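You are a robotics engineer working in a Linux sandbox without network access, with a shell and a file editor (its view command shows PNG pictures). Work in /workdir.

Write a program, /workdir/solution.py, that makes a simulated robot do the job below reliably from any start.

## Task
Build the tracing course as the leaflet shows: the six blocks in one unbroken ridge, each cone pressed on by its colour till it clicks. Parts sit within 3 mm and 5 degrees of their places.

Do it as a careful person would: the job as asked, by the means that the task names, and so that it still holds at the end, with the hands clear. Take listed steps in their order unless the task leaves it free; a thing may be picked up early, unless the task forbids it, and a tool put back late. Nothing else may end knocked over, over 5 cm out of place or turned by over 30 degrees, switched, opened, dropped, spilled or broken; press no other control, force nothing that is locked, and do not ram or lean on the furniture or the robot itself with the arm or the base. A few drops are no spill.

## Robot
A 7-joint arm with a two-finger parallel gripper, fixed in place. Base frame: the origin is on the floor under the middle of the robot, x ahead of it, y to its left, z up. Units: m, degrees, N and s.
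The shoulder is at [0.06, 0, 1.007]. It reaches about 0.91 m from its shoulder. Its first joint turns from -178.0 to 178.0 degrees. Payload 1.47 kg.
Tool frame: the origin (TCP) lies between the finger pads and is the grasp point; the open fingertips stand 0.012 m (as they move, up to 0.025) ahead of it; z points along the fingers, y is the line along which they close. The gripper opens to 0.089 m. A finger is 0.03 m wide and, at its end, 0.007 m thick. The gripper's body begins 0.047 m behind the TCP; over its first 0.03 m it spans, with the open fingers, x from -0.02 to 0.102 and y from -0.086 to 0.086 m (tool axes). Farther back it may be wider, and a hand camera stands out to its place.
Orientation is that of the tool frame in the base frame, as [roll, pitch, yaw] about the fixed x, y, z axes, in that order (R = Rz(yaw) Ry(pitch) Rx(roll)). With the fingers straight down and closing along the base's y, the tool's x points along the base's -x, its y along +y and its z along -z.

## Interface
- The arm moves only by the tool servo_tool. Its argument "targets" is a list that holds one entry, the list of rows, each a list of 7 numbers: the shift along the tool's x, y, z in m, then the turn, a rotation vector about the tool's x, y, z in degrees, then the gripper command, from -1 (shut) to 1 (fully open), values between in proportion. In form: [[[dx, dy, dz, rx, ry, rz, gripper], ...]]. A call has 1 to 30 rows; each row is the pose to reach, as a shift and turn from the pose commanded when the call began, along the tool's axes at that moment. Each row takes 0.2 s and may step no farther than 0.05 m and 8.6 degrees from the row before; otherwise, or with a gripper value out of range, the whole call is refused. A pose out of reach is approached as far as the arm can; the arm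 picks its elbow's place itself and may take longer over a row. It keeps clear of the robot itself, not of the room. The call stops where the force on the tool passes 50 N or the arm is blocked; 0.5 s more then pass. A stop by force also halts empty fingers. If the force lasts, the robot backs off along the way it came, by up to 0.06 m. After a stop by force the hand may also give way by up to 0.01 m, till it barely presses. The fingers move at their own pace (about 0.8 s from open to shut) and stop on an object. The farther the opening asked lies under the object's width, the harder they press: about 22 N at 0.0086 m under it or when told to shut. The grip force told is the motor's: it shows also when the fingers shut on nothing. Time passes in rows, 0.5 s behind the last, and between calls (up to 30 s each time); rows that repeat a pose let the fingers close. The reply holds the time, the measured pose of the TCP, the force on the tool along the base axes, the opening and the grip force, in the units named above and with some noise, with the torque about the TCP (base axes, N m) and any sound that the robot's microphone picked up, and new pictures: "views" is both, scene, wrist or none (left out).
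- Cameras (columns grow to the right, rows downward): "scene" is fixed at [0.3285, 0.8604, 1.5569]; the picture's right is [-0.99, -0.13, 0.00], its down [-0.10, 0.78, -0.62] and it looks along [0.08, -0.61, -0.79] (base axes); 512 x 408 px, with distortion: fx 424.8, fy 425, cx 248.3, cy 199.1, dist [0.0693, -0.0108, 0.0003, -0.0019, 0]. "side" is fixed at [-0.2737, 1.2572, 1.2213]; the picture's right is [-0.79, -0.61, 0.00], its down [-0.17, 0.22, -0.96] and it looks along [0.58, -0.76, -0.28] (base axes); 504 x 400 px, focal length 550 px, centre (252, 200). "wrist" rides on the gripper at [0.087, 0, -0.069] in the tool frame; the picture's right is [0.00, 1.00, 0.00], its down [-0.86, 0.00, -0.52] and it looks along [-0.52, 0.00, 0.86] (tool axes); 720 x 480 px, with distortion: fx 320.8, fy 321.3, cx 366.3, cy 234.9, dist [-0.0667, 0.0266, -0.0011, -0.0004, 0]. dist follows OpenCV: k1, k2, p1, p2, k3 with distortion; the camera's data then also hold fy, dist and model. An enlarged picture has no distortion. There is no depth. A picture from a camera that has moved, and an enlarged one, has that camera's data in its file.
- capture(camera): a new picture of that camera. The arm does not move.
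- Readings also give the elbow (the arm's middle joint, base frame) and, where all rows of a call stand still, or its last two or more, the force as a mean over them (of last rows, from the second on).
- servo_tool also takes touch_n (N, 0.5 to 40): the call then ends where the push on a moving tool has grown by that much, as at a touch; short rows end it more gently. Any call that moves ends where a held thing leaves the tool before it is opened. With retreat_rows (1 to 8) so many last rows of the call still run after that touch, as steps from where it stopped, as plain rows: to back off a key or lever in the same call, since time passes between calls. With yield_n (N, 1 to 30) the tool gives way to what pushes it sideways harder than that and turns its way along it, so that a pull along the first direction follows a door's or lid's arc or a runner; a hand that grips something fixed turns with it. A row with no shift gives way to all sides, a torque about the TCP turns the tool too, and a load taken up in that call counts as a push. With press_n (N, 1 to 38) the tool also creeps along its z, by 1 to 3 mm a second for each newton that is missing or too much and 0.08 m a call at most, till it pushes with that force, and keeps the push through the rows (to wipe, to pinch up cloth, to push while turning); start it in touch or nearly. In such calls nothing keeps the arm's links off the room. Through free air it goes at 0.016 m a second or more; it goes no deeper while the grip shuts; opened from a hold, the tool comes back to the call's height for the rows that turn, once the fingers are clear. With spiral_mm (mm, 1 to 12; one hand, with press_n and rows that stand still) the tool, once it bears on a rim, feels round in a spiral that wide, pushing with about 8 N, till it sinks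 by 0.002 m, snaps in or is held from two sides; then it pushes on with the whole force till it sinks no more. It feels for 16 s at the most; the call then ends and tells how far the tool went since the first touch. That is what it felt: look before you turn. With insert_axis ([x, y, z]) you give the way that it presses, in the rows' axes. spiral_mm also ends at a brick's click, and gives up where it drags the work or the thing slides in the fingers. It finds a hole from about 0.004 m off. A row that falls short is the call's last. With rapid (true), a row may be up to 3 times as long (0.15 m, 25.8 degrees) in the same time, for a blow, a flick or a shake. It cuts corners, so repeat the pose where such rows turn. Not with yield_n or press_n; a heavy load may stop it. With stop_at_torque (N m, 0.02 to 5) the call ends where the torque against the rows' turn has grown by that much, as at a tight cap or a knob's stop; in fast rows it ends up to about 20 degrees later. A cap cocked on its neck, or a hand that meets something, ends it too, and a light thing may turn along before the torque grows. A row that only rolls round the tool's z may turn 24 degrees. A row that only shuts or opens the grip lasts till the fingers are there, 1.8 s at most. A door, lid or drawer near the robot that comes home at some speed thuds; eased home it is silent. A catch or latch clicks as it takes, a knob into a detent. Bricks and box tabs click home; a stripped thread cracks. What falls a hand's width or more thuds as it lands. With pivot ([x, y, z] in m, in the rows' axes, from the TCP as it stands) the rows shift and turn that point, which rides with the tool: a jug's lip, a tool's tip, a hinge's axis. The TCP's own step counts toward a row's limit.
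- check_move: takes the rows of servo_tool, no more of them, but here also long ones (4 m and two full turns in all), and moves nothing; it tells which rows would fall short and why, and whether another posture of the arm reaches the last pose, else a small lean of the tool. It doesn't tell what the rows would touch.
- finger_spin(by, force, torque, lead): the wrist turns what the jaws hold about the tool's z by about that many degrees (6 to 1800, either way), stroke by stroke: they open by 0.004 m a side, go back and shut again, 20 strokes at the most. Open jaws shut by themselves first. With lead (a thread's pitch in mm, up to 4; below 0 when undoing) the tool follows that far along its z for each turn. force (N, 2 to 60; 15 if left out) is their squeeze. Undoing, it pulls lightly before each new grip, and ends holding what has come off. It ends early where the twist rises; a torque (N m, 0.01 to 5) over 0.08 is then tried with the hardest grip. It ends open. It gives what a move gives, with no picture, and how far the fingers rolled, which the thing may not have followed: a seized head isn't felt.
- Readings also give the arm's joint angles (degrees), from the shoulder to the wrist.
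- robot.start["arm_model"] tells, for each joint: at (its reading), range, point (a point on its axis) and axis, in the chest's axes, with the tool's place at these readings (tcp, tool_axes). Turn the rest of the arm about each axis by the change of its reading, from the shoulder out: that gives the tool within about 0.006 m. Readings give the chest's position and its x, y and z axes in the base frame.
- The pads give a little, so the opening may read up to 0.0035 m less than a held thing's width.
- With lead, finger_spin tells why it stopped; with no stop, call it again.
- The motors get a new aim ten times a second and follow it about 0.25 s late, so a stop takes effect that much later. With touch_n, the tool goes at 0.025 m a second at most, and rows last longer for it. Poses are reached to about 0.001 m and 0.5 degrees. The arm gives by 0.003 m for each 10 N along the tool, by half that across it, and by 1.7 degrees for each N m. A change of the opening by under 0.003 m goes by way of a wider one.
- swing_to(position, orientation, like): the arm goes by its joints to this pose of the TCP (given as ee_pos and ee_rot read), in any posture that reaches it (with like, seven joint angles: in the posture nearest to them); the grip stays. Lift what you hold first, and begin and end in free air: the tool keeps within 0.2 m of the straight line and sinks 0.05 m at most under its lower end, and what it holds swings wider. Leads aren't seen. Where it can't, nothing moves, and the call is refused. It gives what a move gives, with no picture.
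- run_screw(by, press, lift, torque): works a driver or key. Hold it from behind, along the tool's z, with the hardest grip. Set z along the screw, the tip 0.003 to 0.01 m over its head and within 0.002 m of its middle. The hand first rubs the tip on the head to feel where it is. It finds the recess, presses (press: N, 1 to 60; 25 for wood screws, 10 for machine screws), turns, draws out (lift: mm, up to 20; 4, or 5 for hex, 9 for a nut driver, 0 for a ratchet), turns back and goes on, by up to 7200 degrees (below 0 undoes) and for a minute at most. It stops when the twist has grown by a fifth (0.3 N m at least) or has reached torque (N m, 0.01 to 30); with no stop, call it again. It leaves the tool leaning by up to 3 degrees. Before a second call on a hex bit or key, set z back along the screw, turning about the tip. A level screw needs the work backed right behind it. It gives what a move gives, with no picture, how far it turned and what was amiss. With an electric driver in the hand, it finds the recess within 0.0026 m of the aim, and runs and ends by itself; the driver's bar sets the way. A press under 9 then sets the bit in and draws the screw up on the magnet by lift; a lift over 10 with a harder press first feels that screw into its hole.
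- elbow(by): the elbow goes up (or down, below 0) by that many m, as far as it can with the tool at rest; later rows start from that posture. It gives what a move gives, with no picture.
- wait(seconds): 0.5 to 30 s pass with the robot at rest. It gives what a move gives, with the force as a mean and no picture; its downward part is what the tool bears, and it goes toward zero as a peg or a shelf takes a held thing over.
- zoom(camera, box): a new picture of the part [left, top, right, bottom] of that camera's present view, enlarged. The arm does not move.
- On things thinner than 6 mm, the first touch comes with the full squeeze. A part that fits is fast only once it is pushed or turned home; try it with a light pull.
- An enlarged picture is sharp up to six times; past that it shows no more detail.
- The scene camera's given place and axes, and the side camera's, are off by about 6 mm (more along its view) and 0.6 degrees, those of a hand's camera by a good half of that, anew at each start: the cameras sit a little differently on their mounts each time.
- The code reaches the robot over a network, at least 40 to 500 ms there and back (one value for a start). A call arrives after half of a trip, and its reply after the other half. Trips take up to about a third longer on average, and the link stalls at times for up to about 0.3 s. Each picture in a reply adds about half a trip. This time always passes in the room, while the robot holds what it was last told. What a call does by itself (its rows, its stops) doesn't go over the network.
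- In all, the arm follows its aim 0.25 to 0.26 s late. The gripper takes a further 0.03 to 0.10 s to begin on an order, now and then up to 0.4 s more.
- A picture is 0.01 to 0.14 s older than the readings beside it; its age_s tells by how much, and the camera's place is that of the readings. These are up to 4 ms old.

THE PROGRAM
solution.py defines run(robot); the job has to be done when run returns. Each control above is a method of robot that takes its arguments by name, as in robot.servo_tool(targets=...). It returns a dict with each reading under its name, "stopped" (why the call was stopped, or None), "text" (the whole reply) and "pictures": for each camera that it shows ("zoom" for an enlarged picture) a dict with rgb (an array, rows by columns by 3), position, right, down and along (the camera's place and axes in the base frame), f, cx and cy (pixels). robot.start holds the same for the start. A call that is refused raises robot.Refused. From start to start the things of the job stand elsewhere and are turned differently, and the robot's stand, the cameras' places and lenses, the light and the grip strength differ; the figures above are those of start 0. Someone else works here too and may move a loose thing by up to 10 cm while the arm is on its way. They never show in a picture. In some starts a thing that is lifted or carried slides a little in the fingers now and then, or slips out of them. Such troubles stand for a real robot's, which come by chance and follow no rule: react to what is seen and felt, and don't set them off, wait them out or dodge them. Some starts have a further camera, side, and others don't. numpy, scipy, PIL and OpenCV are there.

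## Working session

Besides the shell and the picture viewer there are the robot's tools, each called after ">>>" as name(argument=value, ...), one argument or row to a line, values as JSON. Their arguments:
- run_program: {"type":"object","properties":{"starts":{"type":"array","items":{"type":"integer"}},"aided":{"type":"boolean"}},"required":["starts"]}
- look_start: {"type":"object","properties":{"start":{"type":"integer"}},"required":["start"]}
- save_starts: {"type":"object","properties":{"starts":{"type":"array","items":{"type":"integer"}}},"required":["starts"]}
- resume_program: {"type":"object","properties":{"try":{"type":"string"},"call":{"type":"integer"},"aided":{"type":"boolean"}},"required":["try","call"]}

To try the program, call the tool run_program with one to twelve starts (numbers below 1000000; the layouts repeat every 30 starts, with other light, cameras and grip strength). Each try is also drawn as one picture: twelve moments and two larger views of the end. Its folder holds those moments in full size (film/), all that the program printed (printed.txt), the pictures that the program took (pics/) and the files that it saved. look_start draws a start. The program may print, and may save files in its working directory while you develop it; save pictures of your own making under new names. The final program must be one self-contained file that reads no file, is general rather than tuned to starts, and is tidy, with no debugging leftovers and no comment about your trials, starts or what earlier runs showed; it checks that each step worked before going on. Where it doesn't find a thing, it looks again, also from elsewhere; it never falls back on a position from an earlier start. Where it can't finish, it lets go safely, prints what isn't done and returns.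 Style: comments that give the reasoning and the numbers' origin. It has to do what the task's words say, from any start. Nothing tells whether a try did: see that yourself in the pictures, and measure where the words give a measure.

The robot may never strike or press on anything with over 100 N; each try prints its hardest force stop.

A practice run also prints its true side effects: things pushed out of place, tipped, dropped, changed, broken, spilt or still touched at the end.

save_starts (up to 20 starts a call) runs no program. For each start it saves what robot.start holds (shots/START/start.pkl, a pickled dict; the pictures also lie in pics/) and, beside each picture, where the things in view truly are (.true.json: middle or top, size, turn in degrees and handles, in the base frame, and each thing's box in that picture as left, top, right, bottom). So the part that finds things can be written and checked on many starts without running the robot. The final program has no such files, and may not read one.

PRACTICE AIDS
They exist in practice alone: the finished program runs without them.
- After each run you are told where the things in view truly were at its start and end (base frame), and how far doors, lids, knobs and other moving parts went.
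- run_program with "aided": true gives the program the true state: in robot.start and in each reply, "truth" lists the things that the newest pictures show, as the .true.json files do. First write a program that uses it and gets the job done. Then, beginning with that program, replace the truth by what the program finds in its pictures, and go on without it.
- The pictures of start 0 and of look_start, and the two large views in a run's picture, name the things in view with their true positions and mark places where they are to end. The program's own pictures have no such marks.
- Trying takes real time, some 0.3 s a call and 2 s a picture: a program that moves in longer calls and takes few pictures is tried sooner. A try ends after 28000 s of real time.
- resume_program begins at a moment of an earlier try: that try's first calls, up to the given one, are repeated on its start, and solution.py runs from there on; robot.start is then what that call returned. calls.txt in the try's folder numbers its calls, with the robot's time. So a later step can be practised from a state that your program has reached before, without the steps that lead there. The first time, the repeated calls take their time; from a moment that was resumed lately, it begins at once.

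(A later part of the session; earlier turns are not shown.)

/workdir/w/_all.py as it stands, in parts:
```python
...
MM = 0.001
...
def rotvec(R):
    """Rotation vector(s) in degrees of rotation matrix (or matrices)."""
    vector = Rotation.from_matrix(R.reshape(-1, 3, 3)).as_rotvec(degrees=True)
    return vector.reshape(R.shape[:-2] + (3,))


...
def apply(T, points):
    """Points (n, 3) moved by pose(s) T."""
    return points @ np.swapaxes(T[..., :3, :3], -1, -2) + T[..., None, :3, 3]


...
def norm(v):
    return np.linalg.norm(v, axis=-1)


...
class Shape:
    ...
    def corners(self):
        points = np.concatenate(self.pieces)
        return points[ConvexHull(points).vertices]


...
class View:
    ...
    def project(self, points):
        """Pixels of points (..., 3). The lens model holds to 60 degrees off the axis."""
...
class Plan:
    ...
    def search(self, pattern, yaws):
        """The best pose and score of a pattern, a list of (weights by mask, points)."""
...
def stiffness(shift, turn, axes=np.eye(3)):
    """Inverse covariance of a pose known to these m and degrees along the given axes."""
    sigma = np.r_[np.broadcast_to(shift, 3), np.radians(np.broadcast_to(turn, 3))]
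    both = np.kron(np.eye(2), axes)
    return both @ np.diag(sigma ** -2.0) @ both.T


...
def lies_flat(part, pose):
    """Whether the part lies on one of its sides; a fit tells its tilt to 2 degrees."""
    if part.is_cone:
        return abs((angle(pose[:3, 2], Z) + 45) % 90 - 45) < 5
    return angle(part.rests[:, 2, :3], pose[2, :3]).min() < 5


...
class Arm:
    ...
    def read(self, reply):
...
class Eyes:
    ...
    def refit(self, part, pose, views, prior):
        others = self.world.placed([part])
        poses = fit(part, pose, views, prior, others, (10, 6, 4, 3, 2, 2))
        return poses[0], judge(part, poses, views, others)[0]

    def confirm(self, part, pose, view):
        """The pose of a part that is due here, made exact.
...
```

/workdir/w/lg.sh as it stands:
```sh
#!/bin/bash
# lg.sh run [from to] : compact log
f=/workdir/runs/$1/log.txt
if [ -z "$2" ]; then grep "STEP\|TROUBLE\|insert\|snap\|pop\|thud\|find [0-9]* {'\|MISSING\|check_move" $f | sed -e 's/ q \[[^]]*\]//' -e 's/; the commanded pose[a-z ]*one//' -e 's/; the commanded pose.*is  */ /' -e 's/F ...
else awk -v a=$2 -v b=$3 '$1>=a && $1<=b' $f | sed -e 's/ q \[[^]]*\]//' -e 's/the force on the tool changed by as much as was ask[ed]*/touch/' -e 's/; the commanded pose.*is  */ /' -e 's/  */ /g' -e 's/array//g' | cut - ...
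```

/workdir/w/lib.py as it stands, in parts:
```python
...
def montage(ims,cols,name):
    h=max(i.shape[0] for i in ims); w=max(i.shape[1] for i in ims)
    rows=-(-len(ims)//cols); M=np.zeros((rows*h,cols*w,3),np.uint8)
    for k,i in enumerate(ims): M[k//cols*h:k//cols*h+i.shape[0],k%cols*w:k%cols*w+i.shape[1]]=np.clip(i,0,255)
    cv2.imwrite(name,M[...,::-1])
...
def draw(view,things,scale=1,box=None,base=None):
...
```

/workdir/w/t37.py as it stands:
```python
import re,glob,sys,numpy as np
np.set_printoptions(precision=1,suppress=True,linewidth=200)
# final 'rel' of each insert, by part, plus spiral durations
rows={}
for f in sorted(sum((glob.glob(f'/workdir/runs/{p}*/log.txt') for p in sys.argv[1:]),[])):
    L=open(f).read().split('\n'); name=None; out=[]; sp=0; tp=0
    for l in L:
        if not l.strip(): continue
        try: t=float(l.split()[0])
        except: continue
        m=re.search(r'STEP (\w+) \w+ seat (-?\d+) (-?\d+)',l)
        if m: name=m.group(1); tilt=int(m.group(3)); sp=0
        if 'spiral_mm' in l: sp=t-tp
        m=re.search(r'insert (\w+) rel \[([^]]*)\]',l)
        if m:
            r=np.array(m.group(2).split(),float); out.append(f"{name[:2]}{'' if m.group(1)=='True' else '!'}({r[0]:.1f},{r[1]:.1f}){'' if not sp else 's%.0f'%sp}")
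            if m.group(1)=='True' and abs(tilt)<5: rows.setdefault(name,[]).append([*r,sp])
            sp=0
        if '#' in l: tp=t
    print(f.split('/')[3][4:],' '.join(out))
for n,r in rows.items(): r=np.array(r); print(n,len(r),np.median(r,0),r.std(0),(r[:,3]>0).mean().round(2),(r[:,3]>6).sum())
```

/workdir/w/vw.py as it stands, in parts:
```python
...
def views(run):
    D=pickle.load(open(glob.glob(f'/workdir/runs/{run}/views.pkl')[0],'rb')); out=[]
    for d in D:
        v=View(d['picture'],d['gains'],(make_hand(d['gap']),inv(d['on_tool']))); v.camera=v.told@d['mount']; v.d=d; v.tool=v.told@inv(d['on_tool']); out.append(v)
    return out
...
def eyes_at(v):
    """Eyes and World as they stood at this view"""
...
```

>>> run_program(
  starts=[71,83,53,41,11,70],
  aided=true,
)

```text
start 71: the program ran to its end; ended at 436 s after 244 calls; force stops 0; side effects: none; picture: runs/037_start71/film.png
truly, at the start (base frame, m): course base middle [0.368, 0.514, 0.757], turned -150.0 degrees; ramp block middle [0.52, 0.113, 0.757], turned 105.0 degrees; arch block middle [0.56, 0.457, 0.775], turned -40.0 degrees; step block middle [0.41, 0.387, 0.777], turned -130.0 degrees; hollow block middle [0.717, 0.264, 0.751], turned -122.0 degrees; peak block middle [0.33, 0.267, 0.769], turned -5.0 degrees; wave block middle [0.58, 0.373, 0.769], turned -99.0 degrees; start cone middle [0.527, 0.542, 0.774], turned -53.0 degrees; finish cone middle [0.476, 0.181, 0.774], turned 65.0 degrees; course kit board middle [0.51, 0.356, 0.746], turned -48.0 degrees
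truly, at the end (base frame, m): course base middle [0.368, 0.514, 0.757], turned -150.0 degrees; ramp block middle [0.443, 0.559, 0.778], turned -150.0 degrees; arch block middle [0.413, 0.541, 0.783], turned -150.0 degrees; step block middle [0.382, 0.524, 0.784], turned -150.0 degrees; hollow block middle [0.352, 0.507, 0.783], turned -150.0 degrees; peak block middle [0.321, 0.489, 0.785], turned -150.0 degrees; wave block middle [0.291, 0.472, 0.772], turned -151.0 degrees; start cone middle [0.473, 0.576, 0.785], turned -23.0 degrees; finish cone middle [0.26, 0.454, 0.776], turned 35.0 degrees; course kit board middle [0.51, 0.356, 0.746], turned -48.0 degrees
All parts are in place.
t 435.6 cpu 44 steps 10

start 83: the program ran to its end; ended at 589 s after 276 calls; force stops 0; side effects: none; picture: runs/037_start83/film.png
truly, at the start (base frame, m): course base middle [0.098, -0.343, 0.759], turned 16.0 degrees; ramp block middle [0.103, -0.172, 0.751], turned 50.0 degrees; arch block middle [0.342, -0.455, 0.775], turned -172.0 degrees; step block middle [0.433, -0.174, 0.765], turned -98.0 degrees; hollow block middle [0.102, -0.496, 0.751], turned 120.0 degrees; peak block middle [0.32, -0.292, 0.781], turned -14.0 degrees; wave block middle [0.271, -0.453, 0.769], turned -55.0 degrees; start cone middle [0.426, -0.337, 0.774], turned 38.0 degrees; finish cone middle [0.207, -0.163, 0.762], turned -111.0 degrees; course kit board middle [0.3, -0.35, 0.746], turned 180.0 degrees; course leaflet middle [0.338, -0.672, 0.873], turned -173.0 degrees
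truly, at the end (base frame, m): course base middle [0.097, -0.343, 0.759], turned 16.0 degrees; ramp block middle [0.012, -0.367, 0.772], turned 16.0 degrees; arch block middle [0.045, -0.357, 0.779], turned 16.0 degrees; step block middle [0.079, -0.348, 0.784], turned 16.0 degrees; hollow block middle [0.112, -0.338, 0.786], turned 16.0 degrees; peak block middle [0.146, -0.328, 0.792], turned 16.0 degrees; wave block middle [0.18, -0.318, 0.781], turned 16.0 degrees; start cone middle [-0.022, -0.377, 0.775], turned -151.0 degrees; finish cone middle [0.214, -0.309, 0.789], turned -7.0 degrees; course kit board middle [0.3, -0.35, 0.746], turned 180.0 degrees
Looking again: the ramp block has slid too far in the fingers.
All parts are in place.
t 588.0 cpu 62 steps 11

start 53: the program ran to its end; ended at 425 s after 244 calls; force stops 0; side effects: none; picture: runs/037_start53/film.png
truly, at the start (base frame, m): course base middle [0.098, -0.343, 0.759], turned 16.0 degrees; ramp block middle [0.103, -0.172, 0.751], turned 50.0 degrees; arch block middle [0.342, -0.455, 0.775], turned -172.0 degrees; step block middle [0.433, -0.174, 0.765], turned -98.0 degrees; hollow block middle [0.102, -0.496, 0.751], turned 120.0 degrees; peak block middle [0.32, -0.292, 0.781], turned -14.0 degrees; wave block middle [0.271, -0.453, 0.769], turned -55.0 degrees; start cone middle [0.426, -0.337, 0.774], turned 38.0 degrees; finish cone middle [0.207, -0.163, 0.762], turned -111.0 degrees; course kit board middle [0.3, -0.35, 0.746], turned 180.0 degrees
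truly, at the end (base frame, m): course base middle [0.097, -0.343, 0.759], turned 16.0 degrees; ramp block middle [0.012, -0.367, 0.772], turned 16.0 degrees; arch block middle [0.045, -0.358, 0.779], turned 16.0 degrees; step block middle [0.078, -0.348, 0.784], turned 16.0 degrees; hollow block middle [0.112, -0.338, 0.786], turned 16.0 degrees; peak block middle [0.145, -0.328, 0.792], turned 16.0 degrees; wave block middle [0.18, -0.318, 0.781], turned 16.0 degrees; start cone middle [-0.022, -0.377, 0.775], turned -134.0 degrees; finish cone middle [0.214, -0.309, 0.789], turned -9.0 degrees; course kit board middle [0.3, -0.35, 0.746], turned -180.0 degrees
All parts are in place.
t 425.0 cpu 44 steps 10

start 41: the program ran to its end; ended at 463 s after 246 calls; force stops 0; side effects: none; picture: runs/037_start41/film.png
truly, at the start (base frame, m): course base middle [0.368, 0.514, 0.757], turned -150.0 degrees; ramp block middle [0.52, 0.113, 0.757], turned 105.0 degrees; arch block middle [0.56, 0.457, 0.775], turned -40.0 degrees; step block middle [0.41, 0.387, 0.777], turned -130.0 degrees; hollow block middle [0.717, 0.264, 0.751], turned -122.0 degrees; peak block middle [0.33, 0.267, 0.769], turned -5.0 degrees; wave block middle [0.58, 0.373, 0.769], turned -99.0 degrees; start cone middle [0.527, 0.542, 0.774], turned -53.0 degrees; finish cone middle [0.476, 0.181, 0.774], turned 65.0 degrees; course kit board middle [0.51, 0.356, 0.746], turned -48.0 degrees; yellow plug middle [0.284, 0.675, 0.746], turned 34.0 degrees; yellow plug middle [0.308, 0.699, 0.746], turned 3.0 degrees; red plug middle [0.333, 0.724, 0.746], turned -39.0 degrees
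truly, at the end (base frame, m): course base middle [0.368, 0.514, 0.757], turned -150.0 degrees; ramp block middle [0.443, 0.559, 0.778], turned -150.0 degrees; arch block middle [0.412, 0.541, 0.783], turned -150.0 degrees; step block middle [0.382, 0.524, 0.784], turned -150.0 degrees; hollow block middle [0.351, 0.507, 0.783], turned -151.0 degrees; peak block middle [0.321, 0.49, 0.785], turned -150.0 degrees; wave block middle [0.291, 0.471, 0.772], turned -150.0 degrees; start cone middle [0.473, 0.576, 0.785], turned -14.0 degrees; finish cone middle [0.26, 0.454, 0.776], turned 37.0 degrees; course kit board middle [0.51, 0.356, 0.746], turned -48.0 degrees
All parts are in place.
t 463.2 cpu 45 steps 10

start 11: the program ran to its end; ended at 475 s after 247 calls; force stops 0; side effects: none; picture: runs/037_start11/film.png
truly, at the start (base frame, m): course base middle [0.368, 0.514, 0.757], turned -150.0 degrees; ramp block middle [0.52, 0.113, 0.757], turned 105.0 degrees; arch block middle [0.56, 0.457, 0.775], turned -40.0 degrees; step block middle [0.41, 0.387, 0.777], turned -130.0 degrees; hollow block middle [0.717, 0.264, 0.751], turned -122.0 degrees; peak block middle [0.33, 0.267, 0.769], turned -5.0 degrees; wave block middle [0.58, 0.373, 0.769], turned -99.0 degrees; start cone middle [0.527, 0.542, 0.774], turned -53.0 degrees; finish cone middle [0.476, 0.181, 0.774], turned 65.0 degrees; course kit board middle [0.51, 0.356, 0.746], turned -48.0 degrees
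truly, at the end (base frame, m): course base middle [0.368, 0.514, 0.757], turned -150.0 degrees; ramp block middle [0.443, 0.558, 0.778], turned -150.0 degrees; arch block middle [0.413, 0.541, 0.783], turned -150.0 degrees; step block middle [0.382, 0.524, 0.784], turned -150.0 degrees; hollow block middle [0.352, 0.506, 0.783], turned -150.0 degrees; peak block middle [0.321, 0.49, 0.785], turned -150.0 degrees; wave block middle [0.291, 0.471, 0.772], turned -150.0 degrees; start cone middle [0.474, 0.576, 0.785], turned -14.0 degrees; finish cone middle [0.26, 0.454, 0.776], turned 44.0 degrees; course kit board middle [0.51, 0.356, 0.746], turned -48.0 degrees
All parts are in place.
t 474.8 cpu 46 steps 10

start 70: the program ran to its end; ended at 348 s after 206 calls; force stops 0; side effects: none; picture: runs/037_start70/film.png
truly, at the start (base frame, m): course base middle [0.306, -0.349, 0.761], turned 161.0 degrees; ramp block middle [0.262, -0.21, 0.757], turned -14.0 degrees; arch block middle [0.521, -0.442, 0.775], turned -169.0 degrees; step block middle [0.618, -0.216, 0.777], turned -81.0 degrees; hollow block middle [0.341, -0.497, 0.777], turned -143.0 degrees; peak block middle [0.488, -0.299, 0.781], turned -61.0 degrees; wave block middle [0.423, -0.473, 0.769], turned -77.0 degrees; start cone middle [0.54, -0.48, 0.774], turned 34.0 degrees; finish cone middle [0.38, -0.178, 0.762], turned -29.0 degrees; course kit board middle [0.473, -0.339, 0.746], turned -177.0 degrees; course leaflet middle [0.488, -0.634, 0.873], turned 179.0 degrees
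truly, at the end (base frame, m): course base middle [0.305, -0.349, 0.761], turned 161.0 degrees; ramp block middle [0.386, -0.378, 0.785], turned 161.0 degrees; arch block middle [0.353, -0.366, 0.788], turned 161.0 degrees; step block middle [0.32, -0.355, 0.788], turned 161.0 degrees; hollow block middle [0.287, -0.343, 0.786], turned 161.0 degrees; peak block middle [0.254, -0.332, 0.787], turned 161.0 degrees; wave block middle [0.222, -0.32, 0.772], turned 161.0 degrees; start cone middle [0.42, -0.389, 0.792], turned 55.0 degrees; finish cone middle [0.188, -0.309, 0.775], turned -63.0 degrees; course kit board middle [0.473, -0.34, 0.746], turned -177.0 degrees; course leaflet middle [0.488, -0.634, 0.873], turned 179.0 degrees
All parts are in place.
t 347.8 cpu 37 steps 8
```

```bash
cd /workdir && grep -H "pivot" runs/037_*/log.txt | sed -e 's/ q \[[^]]*\]//' -e 's/  */ /g' | cut -c1-260; OMP_NUM_THREADS=1 python3 w/t37.py 037 | head -6; ./w/lg.sh 037_start83 | head -8 | cut -c1-150
```

```text
start11 ra(0.2,-0.6) ar(0.2,-0.5) st(1.9,0.2) ho(0.3,-0.5) pe(-0.2,-0.8) wa(1.3,0.1) gr(2.0,-0.2) re(2.0,1.2)s14
start41 ra(0.1,-0.8) ar(0.6,0.3) st(-1.6,0.9) ho(0.8,0.7) pe(0.6,-0.5) wa(0.2,0.8)s5 gr(-1.5,1.0) re(0.7,-0.6)s4
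start53 ra(0.1,-0.3) ar(1.1,-0.4) st(0.8,-0.6) ho(1.0,-0.8) pe(1.0,-0.6) wa(1.3,-0.7) gr(1.2,-0.1) re(0.6,0.7)
start70 ra(-1.5,-0.1) ar(0.3,-0.2) st(-0.5,-0.3) ho(0.8,-0.5) pe(0.5,0.0) wa(0.1,-0.4) gr(0.2,0.7) re(0.5,0.0)
start71 ra(-0.4,-0.6) ar(1.1,-0.0) st(1.4,1.0) ho(0.6,0.7) pe(0.6,0.4) wa(0.5,-0.5) gr(0.1,1.5) re(0.2,0.0)
start83 ra(-0.4,-0.9) ar(-0.3,-1.1) st(-0.9,-1.1) ho(-0.2,-1.2) pe(0.3,-1.0) wa(0.0,-0.9) gr(0.3,0.6)s6 re(1.1,2.2)s7
 30.1 find 5 {'ramp': (0.82, 0.33), 'arch': (1.56, 0.58), 'step': (0.79, 0.45), 'holl': (0.58, 0.43), 'peak': (1.37, 0.49), 'wave': (1.47, 0.22), 'gre
 30.1 STEP ramp block park -20 -20 34
 85.2 STEP ramp block seat 70 -19 34
 108.0 TROUBLE the ramp block has slid too far in the fingers
 113.1 TROUBLE the arm finds no way there
 149.1 find 5 {'ramp': (1.59, 0.66), 'arch': (1.61, 0.64), 'step': (0.85, 0.74), 'holl': (0.67, 0.45), 'peak': (1.52, 0.54), 'wave': (1.53, 0.24), 'gr
 149.1 STEP ramp block seat 0 3 22
 198.9 insert True rel [-0.4 -0.9 0.2] [-0.1 0.2 0.2]
```

```bash
cd /workdir && cat src/b_shapes.py
```

```text
# ---------------------------------------------------------------- shapes

# Mixes of white-balanced R, G, B that are high on a thing and low on what is
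# beside it, so that its outline is the steepest fall of that mix.
ORANGE, GREEN, RED = (1, 0, -1.6), (-1.3, 2, -0.9), (1, -1.3, 0)
BLUE, PAPER, BRIGHT = (-1, 0, 1), (-0.3, 0, 1), (0.33, 0.34, 0.33)
RIDGE = (1, 0, 0)               # the orange beside the black line
ANY = (0, 0, 0)                 # any change of colour counts


class Shape:
    """A rigid thing as the cameras and the hand meet it.

    edges: rows of point, tangent, outward direction, a normal that must face the
    camera, a normal that must face away, and the colour mix of that edge.
    pieces: convex parts, as corner lists and as planes, for hiding and for heights.
    stripes: like edges, for the black line on a block.
    line: points and normals along the middle of that line.
    """
    is_cone = False

    def __init__(self, mix=ANY, pitch=2.5 * MM):
        self.mix, self.pitch = mix, pitch
        self.edges = self.stripes = np.zeros((0, 6, 3))
        self.line = np.zeros((0, 2, 3))
        self.pieces, self.planes = [], []

    def edge(self, a, b, out, facing, away, mix=None, count=0):
        count = count or max(1, round(norm(b - a) / self.pitch))
        rows = np.empty((count, 6, 3))
        rows[:, 0] = a + np.outer((np.arange(count) + 0.5) / count, b - a)
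        rows[:, 1:] = unit(b - a), out, facing, away, self.mix if mix is None else mix
        self.edges = np.concatenate([self.edges, rows])

    def outline(self, rings):
        """Silhouette edges of the solid whose cross-sections are these polygons."""
        rings = np.asarray(rings, float)
        levels, k = rings.shape[:2]
        points = rings.reshape(-1, 3)
        faces = [list(range(k))[::-1], list(range(k * (levels - 1), k * levels))]
        for i, j in itertools.product(range(levels - 1), range(k)):
            faces.append([i * k + j, i * k + (j + 1) % k,
                          (i + 1) * k + (j + 1) % k, (i + 1) * k + j])
        areas = [np.cross(points[f], np.roll(points[f], -1, 0)).sum(0) for f in faces]
        sense = np.sign(sum(a @ points[f[0]] for a, f in zip(areas, faces)))
        normal = {pair: sense * unit(a) for a, f in zip(areas, faces)
                  for pair in zip(f, f[1:] + f[:1])}
        for (i, j), n in normal.items():
            m = normal[j, i]
            if sense * np.cross(n, m) @ (points[j] - points[i]) > 0:      # convex edge
                self.edge(points[i], points[j], n + m, n, m)

    def marking(self, corners, mix):
        """Edges of a flat polygon that faces up and stands out in this mix."""
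        for a, b in zip(corners, np.roll(corners, -1, 0)):
            self.edge(a, b, (a + b) / 2 - corners.mean(0), Z, -Z, mix)

    def piece(self, corners):
        corners = np.asarray(corners, float).reshape(-1, 3)
        self.pieces.append(corners)
        self.planes.append(np.unique(ConvexHull(corners).equations.round(6), axis=0))

    @cached_property
    def corners(self):
        points = np.concatenate(self.pieces)
        return points[ConvexHull(points).vertices]


def rectangle(length, width, z=0.0, x=0.0, y=0.0):
    signs = np.array([[-1, -1, 0], [1, -1, 0], [1, 1, 0], [-1, 1, 0]])
    return signs * [length / 2, width / 2, 0] + [x, y, z]


def circle(radius, z=0.0, x=0.0, count=20):
    a = np.arange(count) * 2 * np.pi / count
    return np.c_[x + radius * np.cos(a), radius * np.sin(a), np.full(count, z)]


# All sizes below were measured on enlarged pictures of the kit. A part's frame has
# its origin in the middle of its underside and its x along the row, green to red.
BLOCK_LENGTH, BLOCK_WIDTH, LINE_WIDTH = 34 * MM, 22 * MM, 3 * MM
CONE_RADIUS, CONE_SHOULDER, CONE_HEIGHT = 9.4 * MM, 29.5 * MM, 44 * MM
TENON_X, PIN_X = (np.arange(6) - 2.5) * 35 * MM, 123 * MM
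TENON_HEIGHT = 9 * MM           # the pins' too
BASE_LENGTH, BASE_WIDTH, BASE_THICK, BASE_FEET = 276 * MM, 64 * MM, 10 * MM, 2 * MM
BOARD_LENGTH, BOARD_WIDTH, BOARD_THICK = 330 * MM, 310 * MM, 12 * MM
LEAFLET_WIDTH, LEAFLET_HEIGHT = 420 * MM, 260 * MM
LEAFLET_LEAN, LEAFLET_DEPTH = 139 * MM, 190 * MM


@dataclass
class Hold:
    """Where two pads can meet a part."""
    axis: np.ndarray        # along which they close
    width: float
    cells: np.ndarray       # what the two opposite faces share, in 2 mm cells midway between
    ample: int              # so many cells under the pads hold it well
    least: int              # and so many just do
    cost: float = 0.0


class Part(Shape):
    """A block or cone, with its seat in the base's frame."""

    def __init__(self, name, colour, mix, seat_x):
        super().__init__(mix)
        self.name, self.colour = name, colour
        self.seat = frame(p=seat_x * X)
        self.is_cone = colour != 'orange'
        self.pinches = []           # holds that will do for moving it aside only


def stable_sides(part):
    """The normals of those sides of its hull that the part's centre lies over."""
    sides = []
    hull = ConvexHull(part.corners)
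    for plane, (a, b, c) in zip(hull.equations, part.corners[hull.simplices]):
        shares = np.linalg.solve(np.c_[b - a, c - a, plane[:3]], part.centre - a)[:2]
        stable = shares.min() > -0.03 and shares.sum() < 1.03
        if stable and all(angle(plane[:3], other) > 15 for other in sides):
            sides.append(plane[:3])
    return sides


def rests(part, sides):
    """Poses that lay the part on each of these sides, its centre over the origin."""
    turns = [rot(180 * X) if side @ Z > 0.999 else swing(side, -Z) for side in sides]
    return np.array([frame(R, -(R @ part.centre) * [1, 1, 0] - Z * (part.corners @ R[2]).min())
                     for R in turns])


def make_block(name, seat_x, u, heights):
    """A block whose ridge has these heights (mm) at the shares u of its length."""
    part = Part(name + ' block', 'orange', ORANGE, seat_x)
    ridge = np.c_[(np.array(u) - 0.5) * BLOCK_LENGTH, np.zeros(len(u)), np.array(heights) * MM]
    side = Y * BLOCK_WIDTH / 2
    part.profile = np.concatenate([ridge, ridge[[-1, 0]] * [1, 1, 0]])
    part.line = []
    for a, b in zip(ridge, ridge[1:]):
        n = unit(np.cross(b - a, Y))
        for y in (Y * LINE_WIDTH / 2, -Y * LINE_WIDTH / 2):
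            part.edge(a + y, b + y, -y, n, -n, RIDGE)
        count = max(1, round(norm(b - a) / (3 * MM)))
        part.line += [(a + (b - a) * (i + 0.5) / count, n) for i in range(count)]
    for end, inner, out in (ridge[0], ridge[1], -X), (ridge[-1], ridge[-2], X):
        # The line's ends are short, but they tell a held block's pitch: weigh them more.
        n = unit(np.cross(inner - end, Y)) * -out[0]
        part.edge(end - Y * MM / 2, end + Y * MM / 2, inner - end, n, -out, RIDGE, count=6)
    part.line, part.stripes, part.edges = np.array(part.line), part.edges, part.edges[:0]
    part.outline([part.profile - side, part.profile + side])
    slopes = np.diff(ridge[:, 2]) / np.diff(ridge[:, 0])
    cuts = [0, *(np.flatnonzero(np.diff(slopes) > 1e-6) + 1), len(u) - 1]      # at dents
    for i, j in zip(cuts, cuts[1:]):
        face = np.concatenate([ridge[i:j + 1], ridge[[i, j]] * [1, 1, 0]])
        part.piece([face - side, face + side])
    inner = grid(np.arange(-16, 17, 2) * MM, [0], np.arange(1, 60, 2) * MM)
    inner = inner[inner[:, 2] < np.interp(inner[:, 0], ridge[:, 0], ridge[:, 2])]
    part.centre = inner.mean(0)
    ends = grid([0], np.arange(-10, 11, 2) * MM, np.arange(1, min(heights[0], heights[-1]), 2) * MM)
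    part.holds = [Hold(Y, BLOCK_WIDTH, inner, 90, 19), Hold(X, BLOCK_LENGTH, ends, 90, 19)]
    part.spins = np.eye(4)[None]
    part.rests = rests(part, stable_sides(part))
    return part


def make_cone(colour, mix, seat_x):
    part = Part(colour + ' cone', colour, mix, seat_x)
    rings = [circle(CONE_RADIUS), circle(CONE_RADIUS, CONE_SHOULDER), circle(1.3 * MM, CONE_HEIGHT)]
    part.outline(rings)
    part.piece(rings)
    part.centre = Z * 18 * MM
    part.holds = [Hold(Y, 2 * CONE_RADIUS, grid([0], [0], np.arange(1, 30, 2) * MM), 11, 5)]
    # Tip to foot, for a cone that lies along a wall. Friction holds it even askew.
    for skew in (0, 10, 20):
        axis = rot(skew * X) @ Z
        ends = np.array([Z * CONE_HEIGHT, Y * CONE_RADIUS * (skew > 0)])
        midway = ends - np.outer((ends - ends.mean(0)) @ axis, axis)
        cells = (midway[:, None] + circle(3 * MM, count=8) @ rot(skew * X).T).reshape(-1, 3)
        part.pinches.append(Hold(axis, (ends[0] - ends[1]) @ axis, cells, 16, 16, cost=1 + skew / 25))
    part.spins = flat(0, 0, 0, np.arange(0, 360, 30.0))     # turns that change nothing
    part.rests = rests(part, [-Z, X])
    return part


def make_parts():
    """The parts in the leaflet's order. Neighbours' ends are of equal height."""
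    u = np.linspace(0, 1, 13)
    bulge, ripple = np.sin(np.pi * u), np.sin(2 * np.pi * u)
    ridges = [('ramp', [0, 1], [18, 34]),
              ('arch', u, 34 - 8 * u + 14.5 * bulge),
              ('step', [0, 0.42, 0.58, 1], [26, 26, 50, 50]),
              ('hollow', u, 50 - 8 * u - 15.5 * bulge),
              ('peak', [0, 0.34, 1], [42, 58, 30]),
              ('wave', u, 30 - 8 * u + 5.5 * ripple)]
    blocks = [make_block(name, x, shares, heights)
              for x, (name, shares, heights) in zip(TENON_X, ridges)]
    return blocks + [make_cone('green', GREEN, -PIN_X), make_cone('red', RED, PIN_X)]


def make_base():
    """Origin in the middle of the plate's top; the colour patches lie toward -y."""
    base = Shape(pitch=3 * MM)
    top = rectangle(BASE_LENGTH, BASE_WIDTH)
    base.piece([top, top - Z * BASE_THICK])
    rim = rectangle(BASE_LENGTH - 0.6 * MM, BASE_WIDTH - 0.6 * MM)      # its edges are rounded
    for a, b in zip(rim, np.roll(rim, -1, 0)):
        out = unit(np.cross(b - a, Z))
        base.edge(a, b, out, Z, out)
        # A near edge counts only where the side below it shows broadly enough not
        # to blur with it.
        base.edge(a, b, out, Z, 0.5 * Z - out)
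    for x in TENON_X:
        shoulder = rectangle(18 * MM, 10 * MM, 7.3 * MM, x)
        base.piece([shoulder, shoulder * [1, 1, 0], rectangle(15 * MM, 7 * MM, TENON_HEIGHT, x)])
        base.marking(shoulder, BRIGHT)
    base.pitch = 1.5 * MM           # the patches are the crispest edges: weigh them more
    for x, mix in ((-PIN_X, GREEN), (PIN_X, RED)):
        base.piece([circle(4 * MM, z, x, 8) for z in (0, TENON_HEIGHT)])
        base.marking(rectangle(22 * MM, 14 * MM, 0, x, -22 * MM), mix)
    return base


@lru_cache
def make_course(base, parts):
    """The base with these parts in their seats, as one shape."""
    course = Shape()
    for shape, shift in [(base, 0), *((part, part.seat[:3, 3]) for part in parts)]:
        edges, stripes = shape.edges.copy(), shape.stripes.copy()
        edges[:, 0] += shift
        stripes[:, 0] += shift
        if shape is not base:
            edges[abs(edges[:, 1, 1]) > 0.99, 5] = ANY      # behind a cross edge is more orange
            stripes = stripes[abs(stripes[:, 1, 1]) < 0.5]  # and the line runs on
        course.edges = np.concatenate([course.edges, edges, stripes])
        for corners in shape.pieces:
            course.piece(corners + shift)
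    return course


def make_patches():
    patches = Shape()
    for x in (-PIN_X, PIN_X):
        patches.piece([rectangle(24 * MM, 16 * MM, z, x, -22 * MM) for z in (0, MM)])
    return patches


def make_board():
    board = Shape(BLUE, 8 * MM)
    top = rectangle(BOARD_LENGTH, BOARD_WIDTH)
    board.piece([top, top - Z * BOARD_THICK])
    board.marking(rectangle(BOARD_LENGTH - 4 * MM, BOARD_WIDTH - 4 * MM), BLUE)    # inside a rim
    return board


def make_leaflet():
    """Origin in the middle of the sheet's lower edge; it leans back toward +y."""
    leaflet = Shape(PAPER, 8 * MM)
    left, right = np.outer([-1, 1], X * LEAFLET_WIDTH / 2) + Z * 5 * MM
    up = np.array([0, LEAFLET_LEAN, LEAFLET_HEIGHT])
    front = unit(np.cross(X, up))
    leaflet.edge(left, right, -up, front, -front)
    for corner in (left, right):    # higher up, the sides show against the white wall
        leaflet.edge(corner, corner + 0.4 * up, corner, front, -front)
    sheet = np.array([left, right, right + up, left + up])
    leaflet.piece([*sheet, *(sheet[:2] + Y * LEAFLET_DEPTH)])       # with its prop
    return leaflet


# The hand in the tool frame, measured on side views of it.
FULL_GAP, PAD_WIDTH, PAD_LENGTH = 89 * MM, 30 * MM, 41 * MM


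def finger_tip(gap):
    """How far the tips stand ahead of the TCP: they ride on links 55 mm long."""
    return np.sqrt(54.7 ** 2 - (gap / MM / 2 - 9.5) ** 2) * MM - 29.7 * MM


def hand_boxes(shut, wide):
    """Boxes (n, low/high, xyz) round the hand as its gap goes from shut to wide.

    The first FINGER_BOXES are the pads and their backings.
    """
    a, b = shut / 2 / MM, wide / 2 / MM
    back, tip = finger_tip(wide) / MM, finger_tip(shut) / MM
    finger = [[(-15, a, back - 41), (15, b + 7, tip)],
              [(-8.5, a + 6, back - 45), (8.5, b + 13, tip - 9)],
              [(-15, a + 1, -55), (15, b + 18, tip - 42)],          # knuckle
              [(-9, a + 10, back - 68), (9, b + 32, tip - 52)],     # outer link
              [(-7, a + 25, -95), (7, b + 51, tip - 66)]]
    boxes = []
    for (x0, y0, z0), (x1, y1, z1) in finger:
        boxes += [[(x0, y0, z0), (x1, y1, z1)], [(x0, -y1, z0), (x1, -y0, z1)]]
    boxes += [[(-28, -52, -90), (28, 52, -47)],                     # body
              [(-39, -54, -200), (39, 54, -90)],
              [(-56, -18, -124), (-30, 18, -82)],                   # box on its back
              [(30, -8, -134), (90, 8, -92)],                       # camera stalk
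              [(74, -18, -106), (112, 18, -68)]]                    # camera
    return np.array(boxes) * MM


FINGER_BOXES = 4


def box_corners(boxes):
    return np.array([grid(*box.T) for box in boxes])


def make_hand(gap):
    """The fingers and the body's front, as far as they hide things from the camera."""
    hand = Shape()
    for corners in box_corners(hand_boxes(gap, gap)[:-4]):
        hand.piece(corners)
    return hand
```

```bash
cd /workdir && ./w/lg.sh 037_start83 85 122 | grep -v judge | cut -c1-165; echo; ./w/lg.sh 033_start83 102 116 | grep -v judge | cut -c1-165; echo; ./w/lg.sh 037_start53 | grep STEP | head -3; ./w/lg.sh 037_start53 60 115 | grep "held\|insert" | cut -c1-165
```

```text
 85.2 #36 servo 6 [ 192.5 -441. 868.8] F [0.5 0.6 0.4] gap 0.0435 L 83 0 miss [ 0.7 -0.4 -0.7] 0.1 
 85.2 STEP ramp block seat 70 -19 34
 90.6 #38 servo 16 [ 160.3 -441.5 866.1] F [-0.9 -0.8 0. ] gap 0.0435 L 32 91 miss [ 0.1 -0.4 0.4] 0.3 
 90.6 view 7
 90.6 confirm ramp block moved [ 1.4 1.9 -0.5] [ 2.8 -7.1 -0.9] err [ 1.7 1.1 -1.3] tilt 97/90
 94.8 #40 servo 13 {'touch_n': 4} [ 160.1 -442.7 815.1] F [0.1 0.5 0.8] gap 0.0435 L 51 8 miss [ 0.4 -1.3 0.3] 0.3 
 97.4 #41 servo 8 {'touch_n': 4} [ 158.2 -439. 787. ] F [0.7 0.1 0.1] gap 0.0435 L 28 0 miss [-1.5 1. 0.2] 0.2 
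 99.3 #42 servo 5 {'touch_n': 4} [ 160.6 -439.4 777. ] F [-0.4 -0.6 -0.5] gap 0.0435 L 10 0 miss [0.9 0.1 0.2] 0.5 
 101.1 #43 servo 2 [ 160.5 -439.3 777.3] F [-0.2 0.2 0.3] gap 0.0353 L 0 0 miss [-0.1 0.1 0.3] 0.1 
 102.8 #44 servo 3 [ 160.4 -441.5 813.7] F [ 0.4 0. -0.6] gap 0.0353 L 36 0 miss [-0.1 -0.4 -0. ] 0.3 
 108.0 #46 servo 19 [ 14.3 -383.3 830.9] F [0.6 0.1 0. ] gap 0.0345 L 158 111 miss [0.1 0.4 0.1] 0.4 
 108.0 view 8
 108.0 held (([-1.4, 0.6, -2.3]), ([ 0.5, -6.5, -0.5]), 'err [-1.3 -0.1 0.8] tilt 6/6')
 108.0 base [-0.3 -0.2 0.1] [-0.1 0.1 -0. ]
 108.0 TROUBLE the ramp block has slid too far in the fingers
 113.1 #49 servo 12 [ 165.7 -458.8 809.4] F [-0.1 -0.1 -0.3] gap 0.0345 L 170 19 miss [-0.4 -1.1 -0.9] 0.4 
 113.1 TROUBLE the arm finds no way there
 118.0 #50 servo 30 {'touch_n': 2} [ 164. -458.5 792.2] F [0.1 0.2 0.3] gap 0.0345 stopped in row 20: touch 
 119.6 #51 servo 2 [ 164.1 -458.9 792.2] F [-0. -0. 0.1] gap 0.0446 L 0 0 miss [ 0.1 -0.4 0. ] 0.0 
 121.5 #52 servo 5 [ 167.6 -459.2 866. ] F [ 1.4 -0.3 -0.2] gap 0.0446 L 74 0 miss [ 3.4 -0.3 0.3] 0.0 

 103.5 #44 servo 3 [ 159.1 -442.4 813. ] F [0.1 0.2 0.9] gap 0.035 L 36 0 miss [-0.2 -0.6 -0.7] 0.1 
 109.0 #46 servo 19 [ 15.1 -383.4 831.6] F [-0.1 -0.1 0.2] gap 0.0342 L 157 111 miss [ 0.9 0.9 -0.1] 0.2 
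 109.0 view 8
 109.0 held (([-2. , 0.6, -2.1]), ([ 0.6, -6.8, 0.3]), 'err [-0.5 0.7 1.7] tilt 6/6')
 109.0 base [-0.1 -0. 0.2] [-0.2 0.1 0. ]
 109.0 TROUBLE the ramp block has slid too far in the fingers
 112.9 #49 servo 12 [ 90.2 -431.9 817.5] F [0.8 0.7 0.5] gap 0.0 stopped in row 7: the held thing left the tool 
 112.9 TROUBLE stopped in row 7: the held thing left the tool now the measured one

 26.7 STEP ramp block park -20 -20 34
 74.9 STEP ramp block seat 70 -19 34
 112.6 STEP arch block seat 0 4 22
 67.6 held (([1. , 0.5, 1.1]), ([-0. , 0.7, 0.2]), 'err [-0.2 -0.6 0.6] tilt 91/91')
 97.2 held (([-1.1, 0.2, -0.6]), ([ 0.8, -7.9, -0.3]), 'err [-0.6 0.1 1. ] tilt 8/7')
 101.4 held (([-0.1, -0.1, 0.3]), ([-0. , 0.5, 0.1]), 'err [-0.5 0.5 0.8] tilt 4/4')
 109.1 insert True rel [ 0.1 -0.3 -0.3] [ 0.5 -0.3 0.2]
```

```bash
cd /workdir && cat src/c2_fit.py; sed -n '/^def settled/,/^def /p;/^def lies_flat/,/^def /p' src/c3_find.py
```

```text
# ---------------------------------------------------------------- fitting shapes to pictures

def hidden(shape, points, eyes, margin):
    """Which points have the shape, grown by margin, between them and their eye."""
    hit = np.zeros(len(points), bool)
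    for planes in shape.planes:
        height = points @ planes[:, :3].T + planes[:, 3] - margin
        rate = (eyes - points) @ planes[:, :3].T + 1e-12
        crossing = -height / rate
        hit |= (np.where(rate < 0, crossing, 0).max(1).clip(0)
                < np.where(rate > 0, crossing, 1).min(1))
    return hit


def behind_hand(view, points, held):
    """Which points the hand hides. A held part touches the pads; all else keeps 2 mm off."""
    hit = np.zeros(len(points), bool)
    for hand, pose in view.fingers():
        hit |= hidden(hand, apply(inv(pose), points), apply(inv(pose), view.camera[None, :3, 3]),
                      (-0.8 if held else 2) * MM)
    return hit


def edges_facing(view, edges, poses):
    """Indices (pose, edge) of the edges that would show, and the eye in each pose's frame."""
    eyes = apply(inv(poses), view.camera[None, :3, 3])
    facing, away = (eyes[:, 0] @ edges[:, k].T - np.sum(edges[:, 0] * edges[:, k], 1) for k in (3, 4))
    which, edge = np.nonzero((facing > 0) & (away < 0))
    return which, edge, eyes[which, 0]


def measure(view, shape, poses, reach, covered, held=False, lines=False):
    """Look for the shape's edges within reach pixels of where the poses put them.

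    For each edge point in sight: its pose's index, the offset in pixels, how clear
    the edge is (0 to 1), and the offset's derivatives by the pose and by the camera.
    """
    edges = np.concatenate([shape.edges, shape.stripes]) if lines else shape.edges
    which, edge, eyes = edges_facing(view, edges, poses)
    rows = edges[edge]
    arm, tangent, out = np.einsum('nab,nkb->kna', poses[which, :3, :3], rows[:, :3])
    points = arm + poses[which, :3, 3]
    pixels = view.project(points)
    keep = view.contains(pixels, reach + 3) & (sample(covered, pixels) == 0)
    keep[keep] = ~hidden(shape, rows[keep, 0], eyes[keep], -0.4 * MM)
    keep[keep] = ~behind_hand(view, points[keep], held)
    which, rows, arm, tangent, out, points, pixels = (
        a[keep] for a in (which, rows, arm, tangent, out, points, pixels))

    slopes = (view.project(points[:, None] + 0.1 * MM * np.eye(3)) - pixels[:, None]) / (0.1 * MM)
    along = unit(np.einsum('na,nab->nb', tangent, slopes))
    across = along @ [[0, 1], [-1, 0]]
    across *= np.sign(np.einsum('na,nab,nb->n', out, slopes, across))[:, None]
    steps = np.arange(-reach - 2, reach + 3.0)
    spots = pixels[:, None] + steps[:, None] * across[:, None]
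    colours = sum(sample(view.rgb, spots + side * along[:, None]) for side in (-0.7, 0.7)) / 2
    if held:                # in the pads' shade a part is nearly black: compare by ratio
        colours, rows[:, 5] = 100 * colours / (colours.mean(1, keepdims=True) + 10), ANY
    change = (colours[:, :-2] - colours[:, 2:]) / 2
    fall = np.where(rows[:, 5].any(1)[:, None], np.einsum('nkc,nc->nk', change, rows[:, 5]),
                    norm(change))
    peaks = (fall[:, 1:-1] >= fall[:, :-2]) & (fall[:, 1:-1] > fall[:, 2:])
    merit = peaks * fall[:, 1:-1] / (1 + (steps[2:-2] / reach) ** 2)
    at, n = merit.argmax(1), np.arange(len(fall))
    a, b, c = fall[n, at], fall[n, at + 1], fall[n, at + 2]
    offset = steps[2:-2][at] + 0.5 * (c - a) / np.maximum(2 * b - a - c, 1e-3)
    # Grain and wood figure fall by under 4 levels a pixel, true edges by 16 and more.
    clear = np.where(merit[n, at] > 0, np.clip((b - 4) / 12, 0, 1), 0)
    by_shift = np.einsum('nab,nb->na', slopes, across)
    turned = by_shift @ view.camera[:3, :3]
    return (which, np.clip(offset, -reach - 1, reach + 1), clear,
            np.c_[by_shift, np.cross(arm, by_shift)],
            -np.c_[turned, np.cross(view.local(points), turned)])


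def weights(offset, clear, reach):
    """Tukey-like weights for an edge noise of 0.5 px; far edges belong to other things."""
    return clear / (1 + (offset / (0.5 * reach)) ** 2) ** 2 / 0.5 ** 2


def stiffness(shift, turn, axes=np.eye(3)):
    """Inverse covariance of a pose known to these m and degrees along the given axes."""
    sigma = np.r_[np.broadcast_to(shift, 3), np.radians(np.broadcast_to(turn, 3))]
    both = np.kron(np.eye(2), axes)
    return both @ np.diag(sigma ** -2.0) @ both.T


def departure(poses, origins):
    turn = rotvec(poses[..., :3, :3] @ np.swapaxes(origins[..., :3, :3], -1, -2))
    return np.concatenate([poses[..., :3, 3] - origins[..., :3, 3], np.radians(turn)], -1)


def fit(shape, guesses, views, prior, others=(), reaches=(6, 4, 3, 2, 2), held=False):
    """Refine each guessed pose by itself.

    Edges that run into the other (shape, pose) pairs in a picture are left out.
    """
    poses = guesses = np.reshape(guesses, (-1, 4, 4))
    covers = [np.float32(view.cover(others, 1)) for view in views]
    for reach in reaches:
        found = [measure(view, shape, poses, reach, covered, held, True)
                 for view, covered in zip(views, covers)]
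        which, offset, clear, J = (np.concatenate(a) for a in list(zip(*found))[:4])
        pick = np.equal.outer(np.arange(len(poses)), which)
        weighted = J * weights(offset, clear, reach)[:, None]
        normal = (pick @ (weighted[:, :, None] * J[:, None]).reshape(-1, 36)).reshape(-1, 6, 6)
        pull = pick @ (weighted * offset[:, None]) - departure(poses, guesses) @ prior
        poses = nudged(poses, np.linalg.solve(normal + prior, pull[..., None])[..., 0])
    return poses


def calibrate(things, views, mount, reaches):
    """Fit the poses of still things and the hand camera's true mount together.

    things: (shape, pose, prior) triples. The mount is the true camera in the frame
    of the told one. Gives it and the poses, and sets the views' cameras.
    """
    origins = np.array([pose for _, pose, _ in things] + [np.eye(4)])
    poses = np.concatenate([origins[:-1], [mount]])
    # The camera's told place is off by some 4 mm, more along its view, and 0.4 degrees.
    priors = [prior for *_, prior in things] + [stiffness([4 * MM, 4 * MM, 8 * MM], 0.5)]
    for reach in reaches:
        normal = block_diag(*priors)
        pull = -normal @ departure(poses, origins).ravel()
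        for view, (i, (shape, *_)) in itertools.product(views, enumerate(things)):
            view.camera = view.told @ poses[-1]
            _, offset, clear, J, by_camera = measure(view, shape, poses[i:i + 1], reach, view.cover(()))
            J = np.c_[J, by_camera @ np.kron(np.eye(2), poses[-1, :3, :3].T)]
            weighted = J.T * weights(offset, clear, reach)
            at = np.r_[6 * i:6 * i + 6, -6:0]
            normal[np.ix_(at, at)] += weighted @ J
            pull[at] += weighted @ offset
        poses = nudged(poses, np.linalg.solve(normal, pull).reshape(-1, 6))
    for view in views:
        view.camera = view.told @ poses[-1]
    return poses[-1], poses[:-1]
def lies_flat(part, pose):
    """Whether the part lies on one of its sides; a fit tells its tilt to 2 degrees."""
    if part.is_cone:
        return abs((angle(pose[:3, 2], Z) + 45) % 90 - 45) < 5
    return angle(part.rests[:, 2, :3], pose[2, :3]).min() < 5


def settled(part, pose):
def settled(part, pose):
    """The pose made exactly level if the part lies on one of its sides.

    A cone's spin does not show: it is chosen so that its y is level.
    """
    R = pose[:3, :3]
    if part.is_cone:
        y = unit(np.cross(R[:, 2], -Z + 1e-6 * X))
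        R = np.c_[np.cross(y, R[:, 2]), y, R[:, 2]]
    if lies_flat(part, pose):
        ups = part.rests[:, 2, :3] @ R.T
        R = swing(ups[ups[:, 2].argmax()], Z) @ R
    return frame(R, apply(pose, part.centre[None])[0] - R @ part.centre)
```

```bash
cd /workdir/w && export OMP_NUM_THREADS=1 OPENBLAS_NUM_THREADS=1 && cat > t43.py <<'E'
from vw import *
np.set_printoptions(precision=1,suppress=True,linewidth=200)
ims=[]
for run,i in ('037_start83',7),('037_start53',7):
    v=views(run)[i]; e=eyes_at(v); e=e[0] if isinstance(e,tuple) else e
    part=[p for p in e.world.parts if p.name=='ramp block'][0]; prior=v.d['poses']['ramp block']
    r=e.confirm(part,prior,v); print(run,(r-prior)[:3,3]*1e3,rotvec(r[:3,:3]@prior[:3,:3].T),v.d['truth']['ramp block'],prior[:3,:3].round(2).tolist())
    c=v.project(apply(prior,part.centre[None]))[0].astype(int); box=(c[0]-60,c[1]-60,c[0]+60,c[1]+60)
    ims+=[draw(v,[(part,prior)],4,box),draw(v,[(part,r)],4,box)]
montage(ims,4,'m.png')
E
python3 t43.py
```

```text
037_start83 [ 1.4  1.9 -0.5] [ 2.8 -7.1 -0.9] {'name': 'ramp block', 'centre': [0.176, -0.44, 0.763], 'size': [0.034, 0.022, 0.034], 'yaw': 90.0, 'tilt': 90, 'foot_top_z': [0.752, 0.774]} [[0.0, -0.0, -1.0], [1.0, 0.0, 0.0], [0.0, -1.0, 0.0]]
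037_start53 [-1.1  1.3 -0.5] [ 3.2 -6.6 -0.5] {'name': 'ramp block', 'centre': [0.174, -0.441, 0.763], 'size': [0.034, 0.022, 0.034], 'yaw': 91.0, 'tilt': 90, 'foot_top_z': [0.752, 0.774]} [[0.0, -0.0, -1.0], [1.0, 0.0, 0.0], [0.0, -1.0, 0.0]]
```

View /workdir/w/m.png

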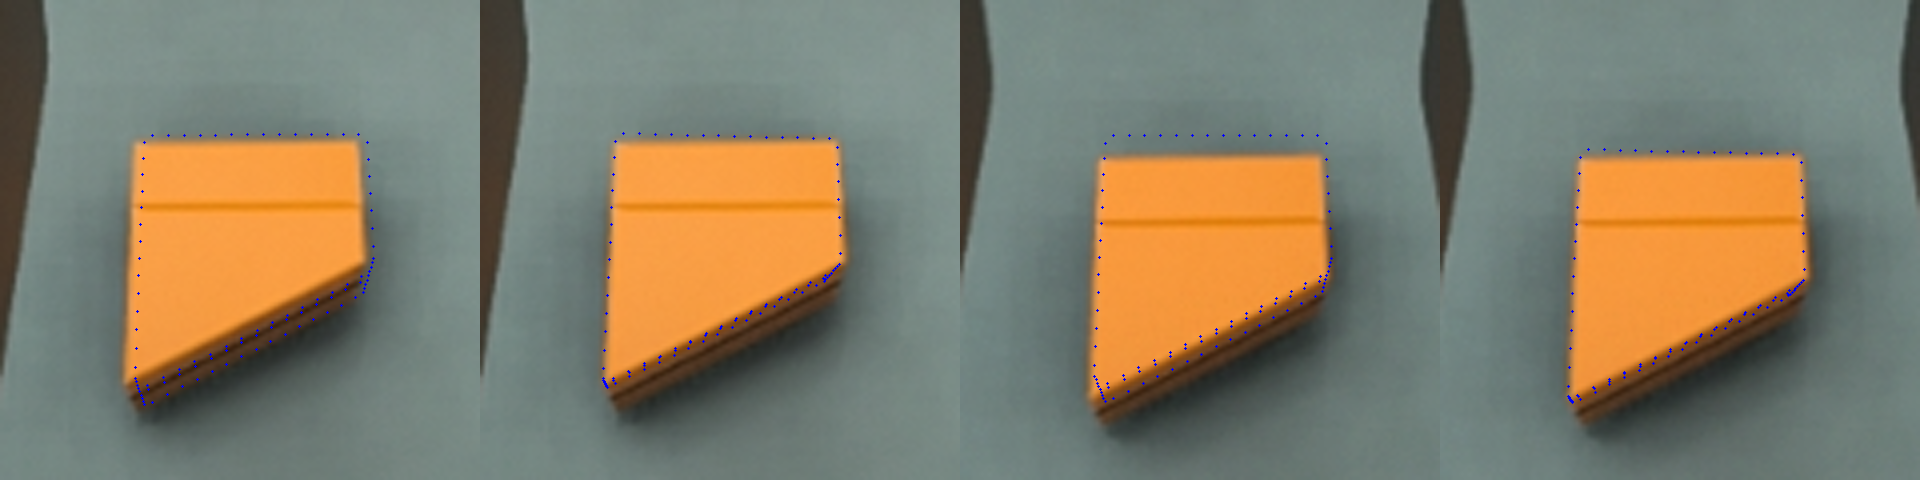

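```bash
cd /workdir/w && export OMP_NUM_THREADS=1 OPENBLAS_NUM_THREADS=1 && cat > t44.py <<'E'
from vw import *
import os,re
np.set_printoptions(precision=2,suppress=True,linewidth=200)
NAME={'green cone':'start cone','red cone':'finish cone'}
rows=[]
for d in sorted(glob.glob('/workdir/runs/03[137]_*'))+sorted(glob.glob('/workdir/runs/022_*')):
    run=os.path.basename(d); L=open(d+'/log.txt').read().split('\n'); V=views(run); last=None; picks=[]
    for k,l in enumerate(L):
        if ' STEP ' in l: last=' '.join(l.split()[2:4])
        elif last and re.search(r'   view \d+',l): picks.append((last,int(l.split()[-1]))); last=None
        elif 'TROUBLE' in l: last=None
    for name,i in picks:
        v=V[i]; e=eyes_at(v); e=e[0] if isinstance(e,tuple) else e
        part=[p for p in e.world.parts if p.name==name][0]; prior=v.d['poses'][name]; t=v.d['truth'][NAME.get(name,name)]
        if not lies_flat(part,prior): continue
        out=[]
        for s in 1,0.3,0.12:
            r,sc=e.refit(part,prior,[v],stiffness([5*MM,5*MM,0.5*MM],[s,s,8]))
            c=apply(r,(part.corners.max(0)+part.corners.min(0))[None]/2)[0]
            out+=[norm((c-t['centre'])[:2])*1e3,norm(rotvec(r[:3,:3]@prior[:3,:3].T)[:2]),sc]
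        rows.append(out)
        if out[1]>2.5 or min(out[2::3])<0.3: print(run,name,i,np.array(out))
R=np.array(rows); print(len(R)); print('mean',R.mean(0)); print('p95 ',np.percentile(R,95,axis=0)); print('max ',R.max(0)); print('min ',R.min(0))
E
time python3 t44.py
```

```text
033_start83 ramp block 7 [ 2.05  7.5   0.68  1.04  0.18 -0.37  1.01  0.03 -0.34]
033_start88 wave block 28 [0.7  0.88 0.27 0.68 0.21 0.32 0.67 0.04 0.32]
037_start41 hollow block 17 [0.89 1.55 0.23 1.02 0.3  0.34 1.05 0.05 0.35]
037_start53 ramp block 7 [ 1.45  7.37  0.71  0.56  0.14 -0.38  0.53  0.02 -0.38]
037_start83 ramp block 7 [2.02 7.63 0.69 0.58 0.09 0.   0.53 0.02 0.08]
365
mean [0.97 0.49 1.18 0.96 0.18 1.17 0.96 0.05 1.17]
p95  [1.89 1.24 1.5  1.86 0.38 1.5  1.83 0.12 1.5 ]
max  [3.1  7.63 1.67 3.05 0.55 1.67 3.02 0.17 1.67]
min  [ 0.08  0.03  0.23  0.03  0.01 -0.38  0.06  0.   -0.38]
real	1m0.912s
user	0m58.349s
sys	0m1.939s
```

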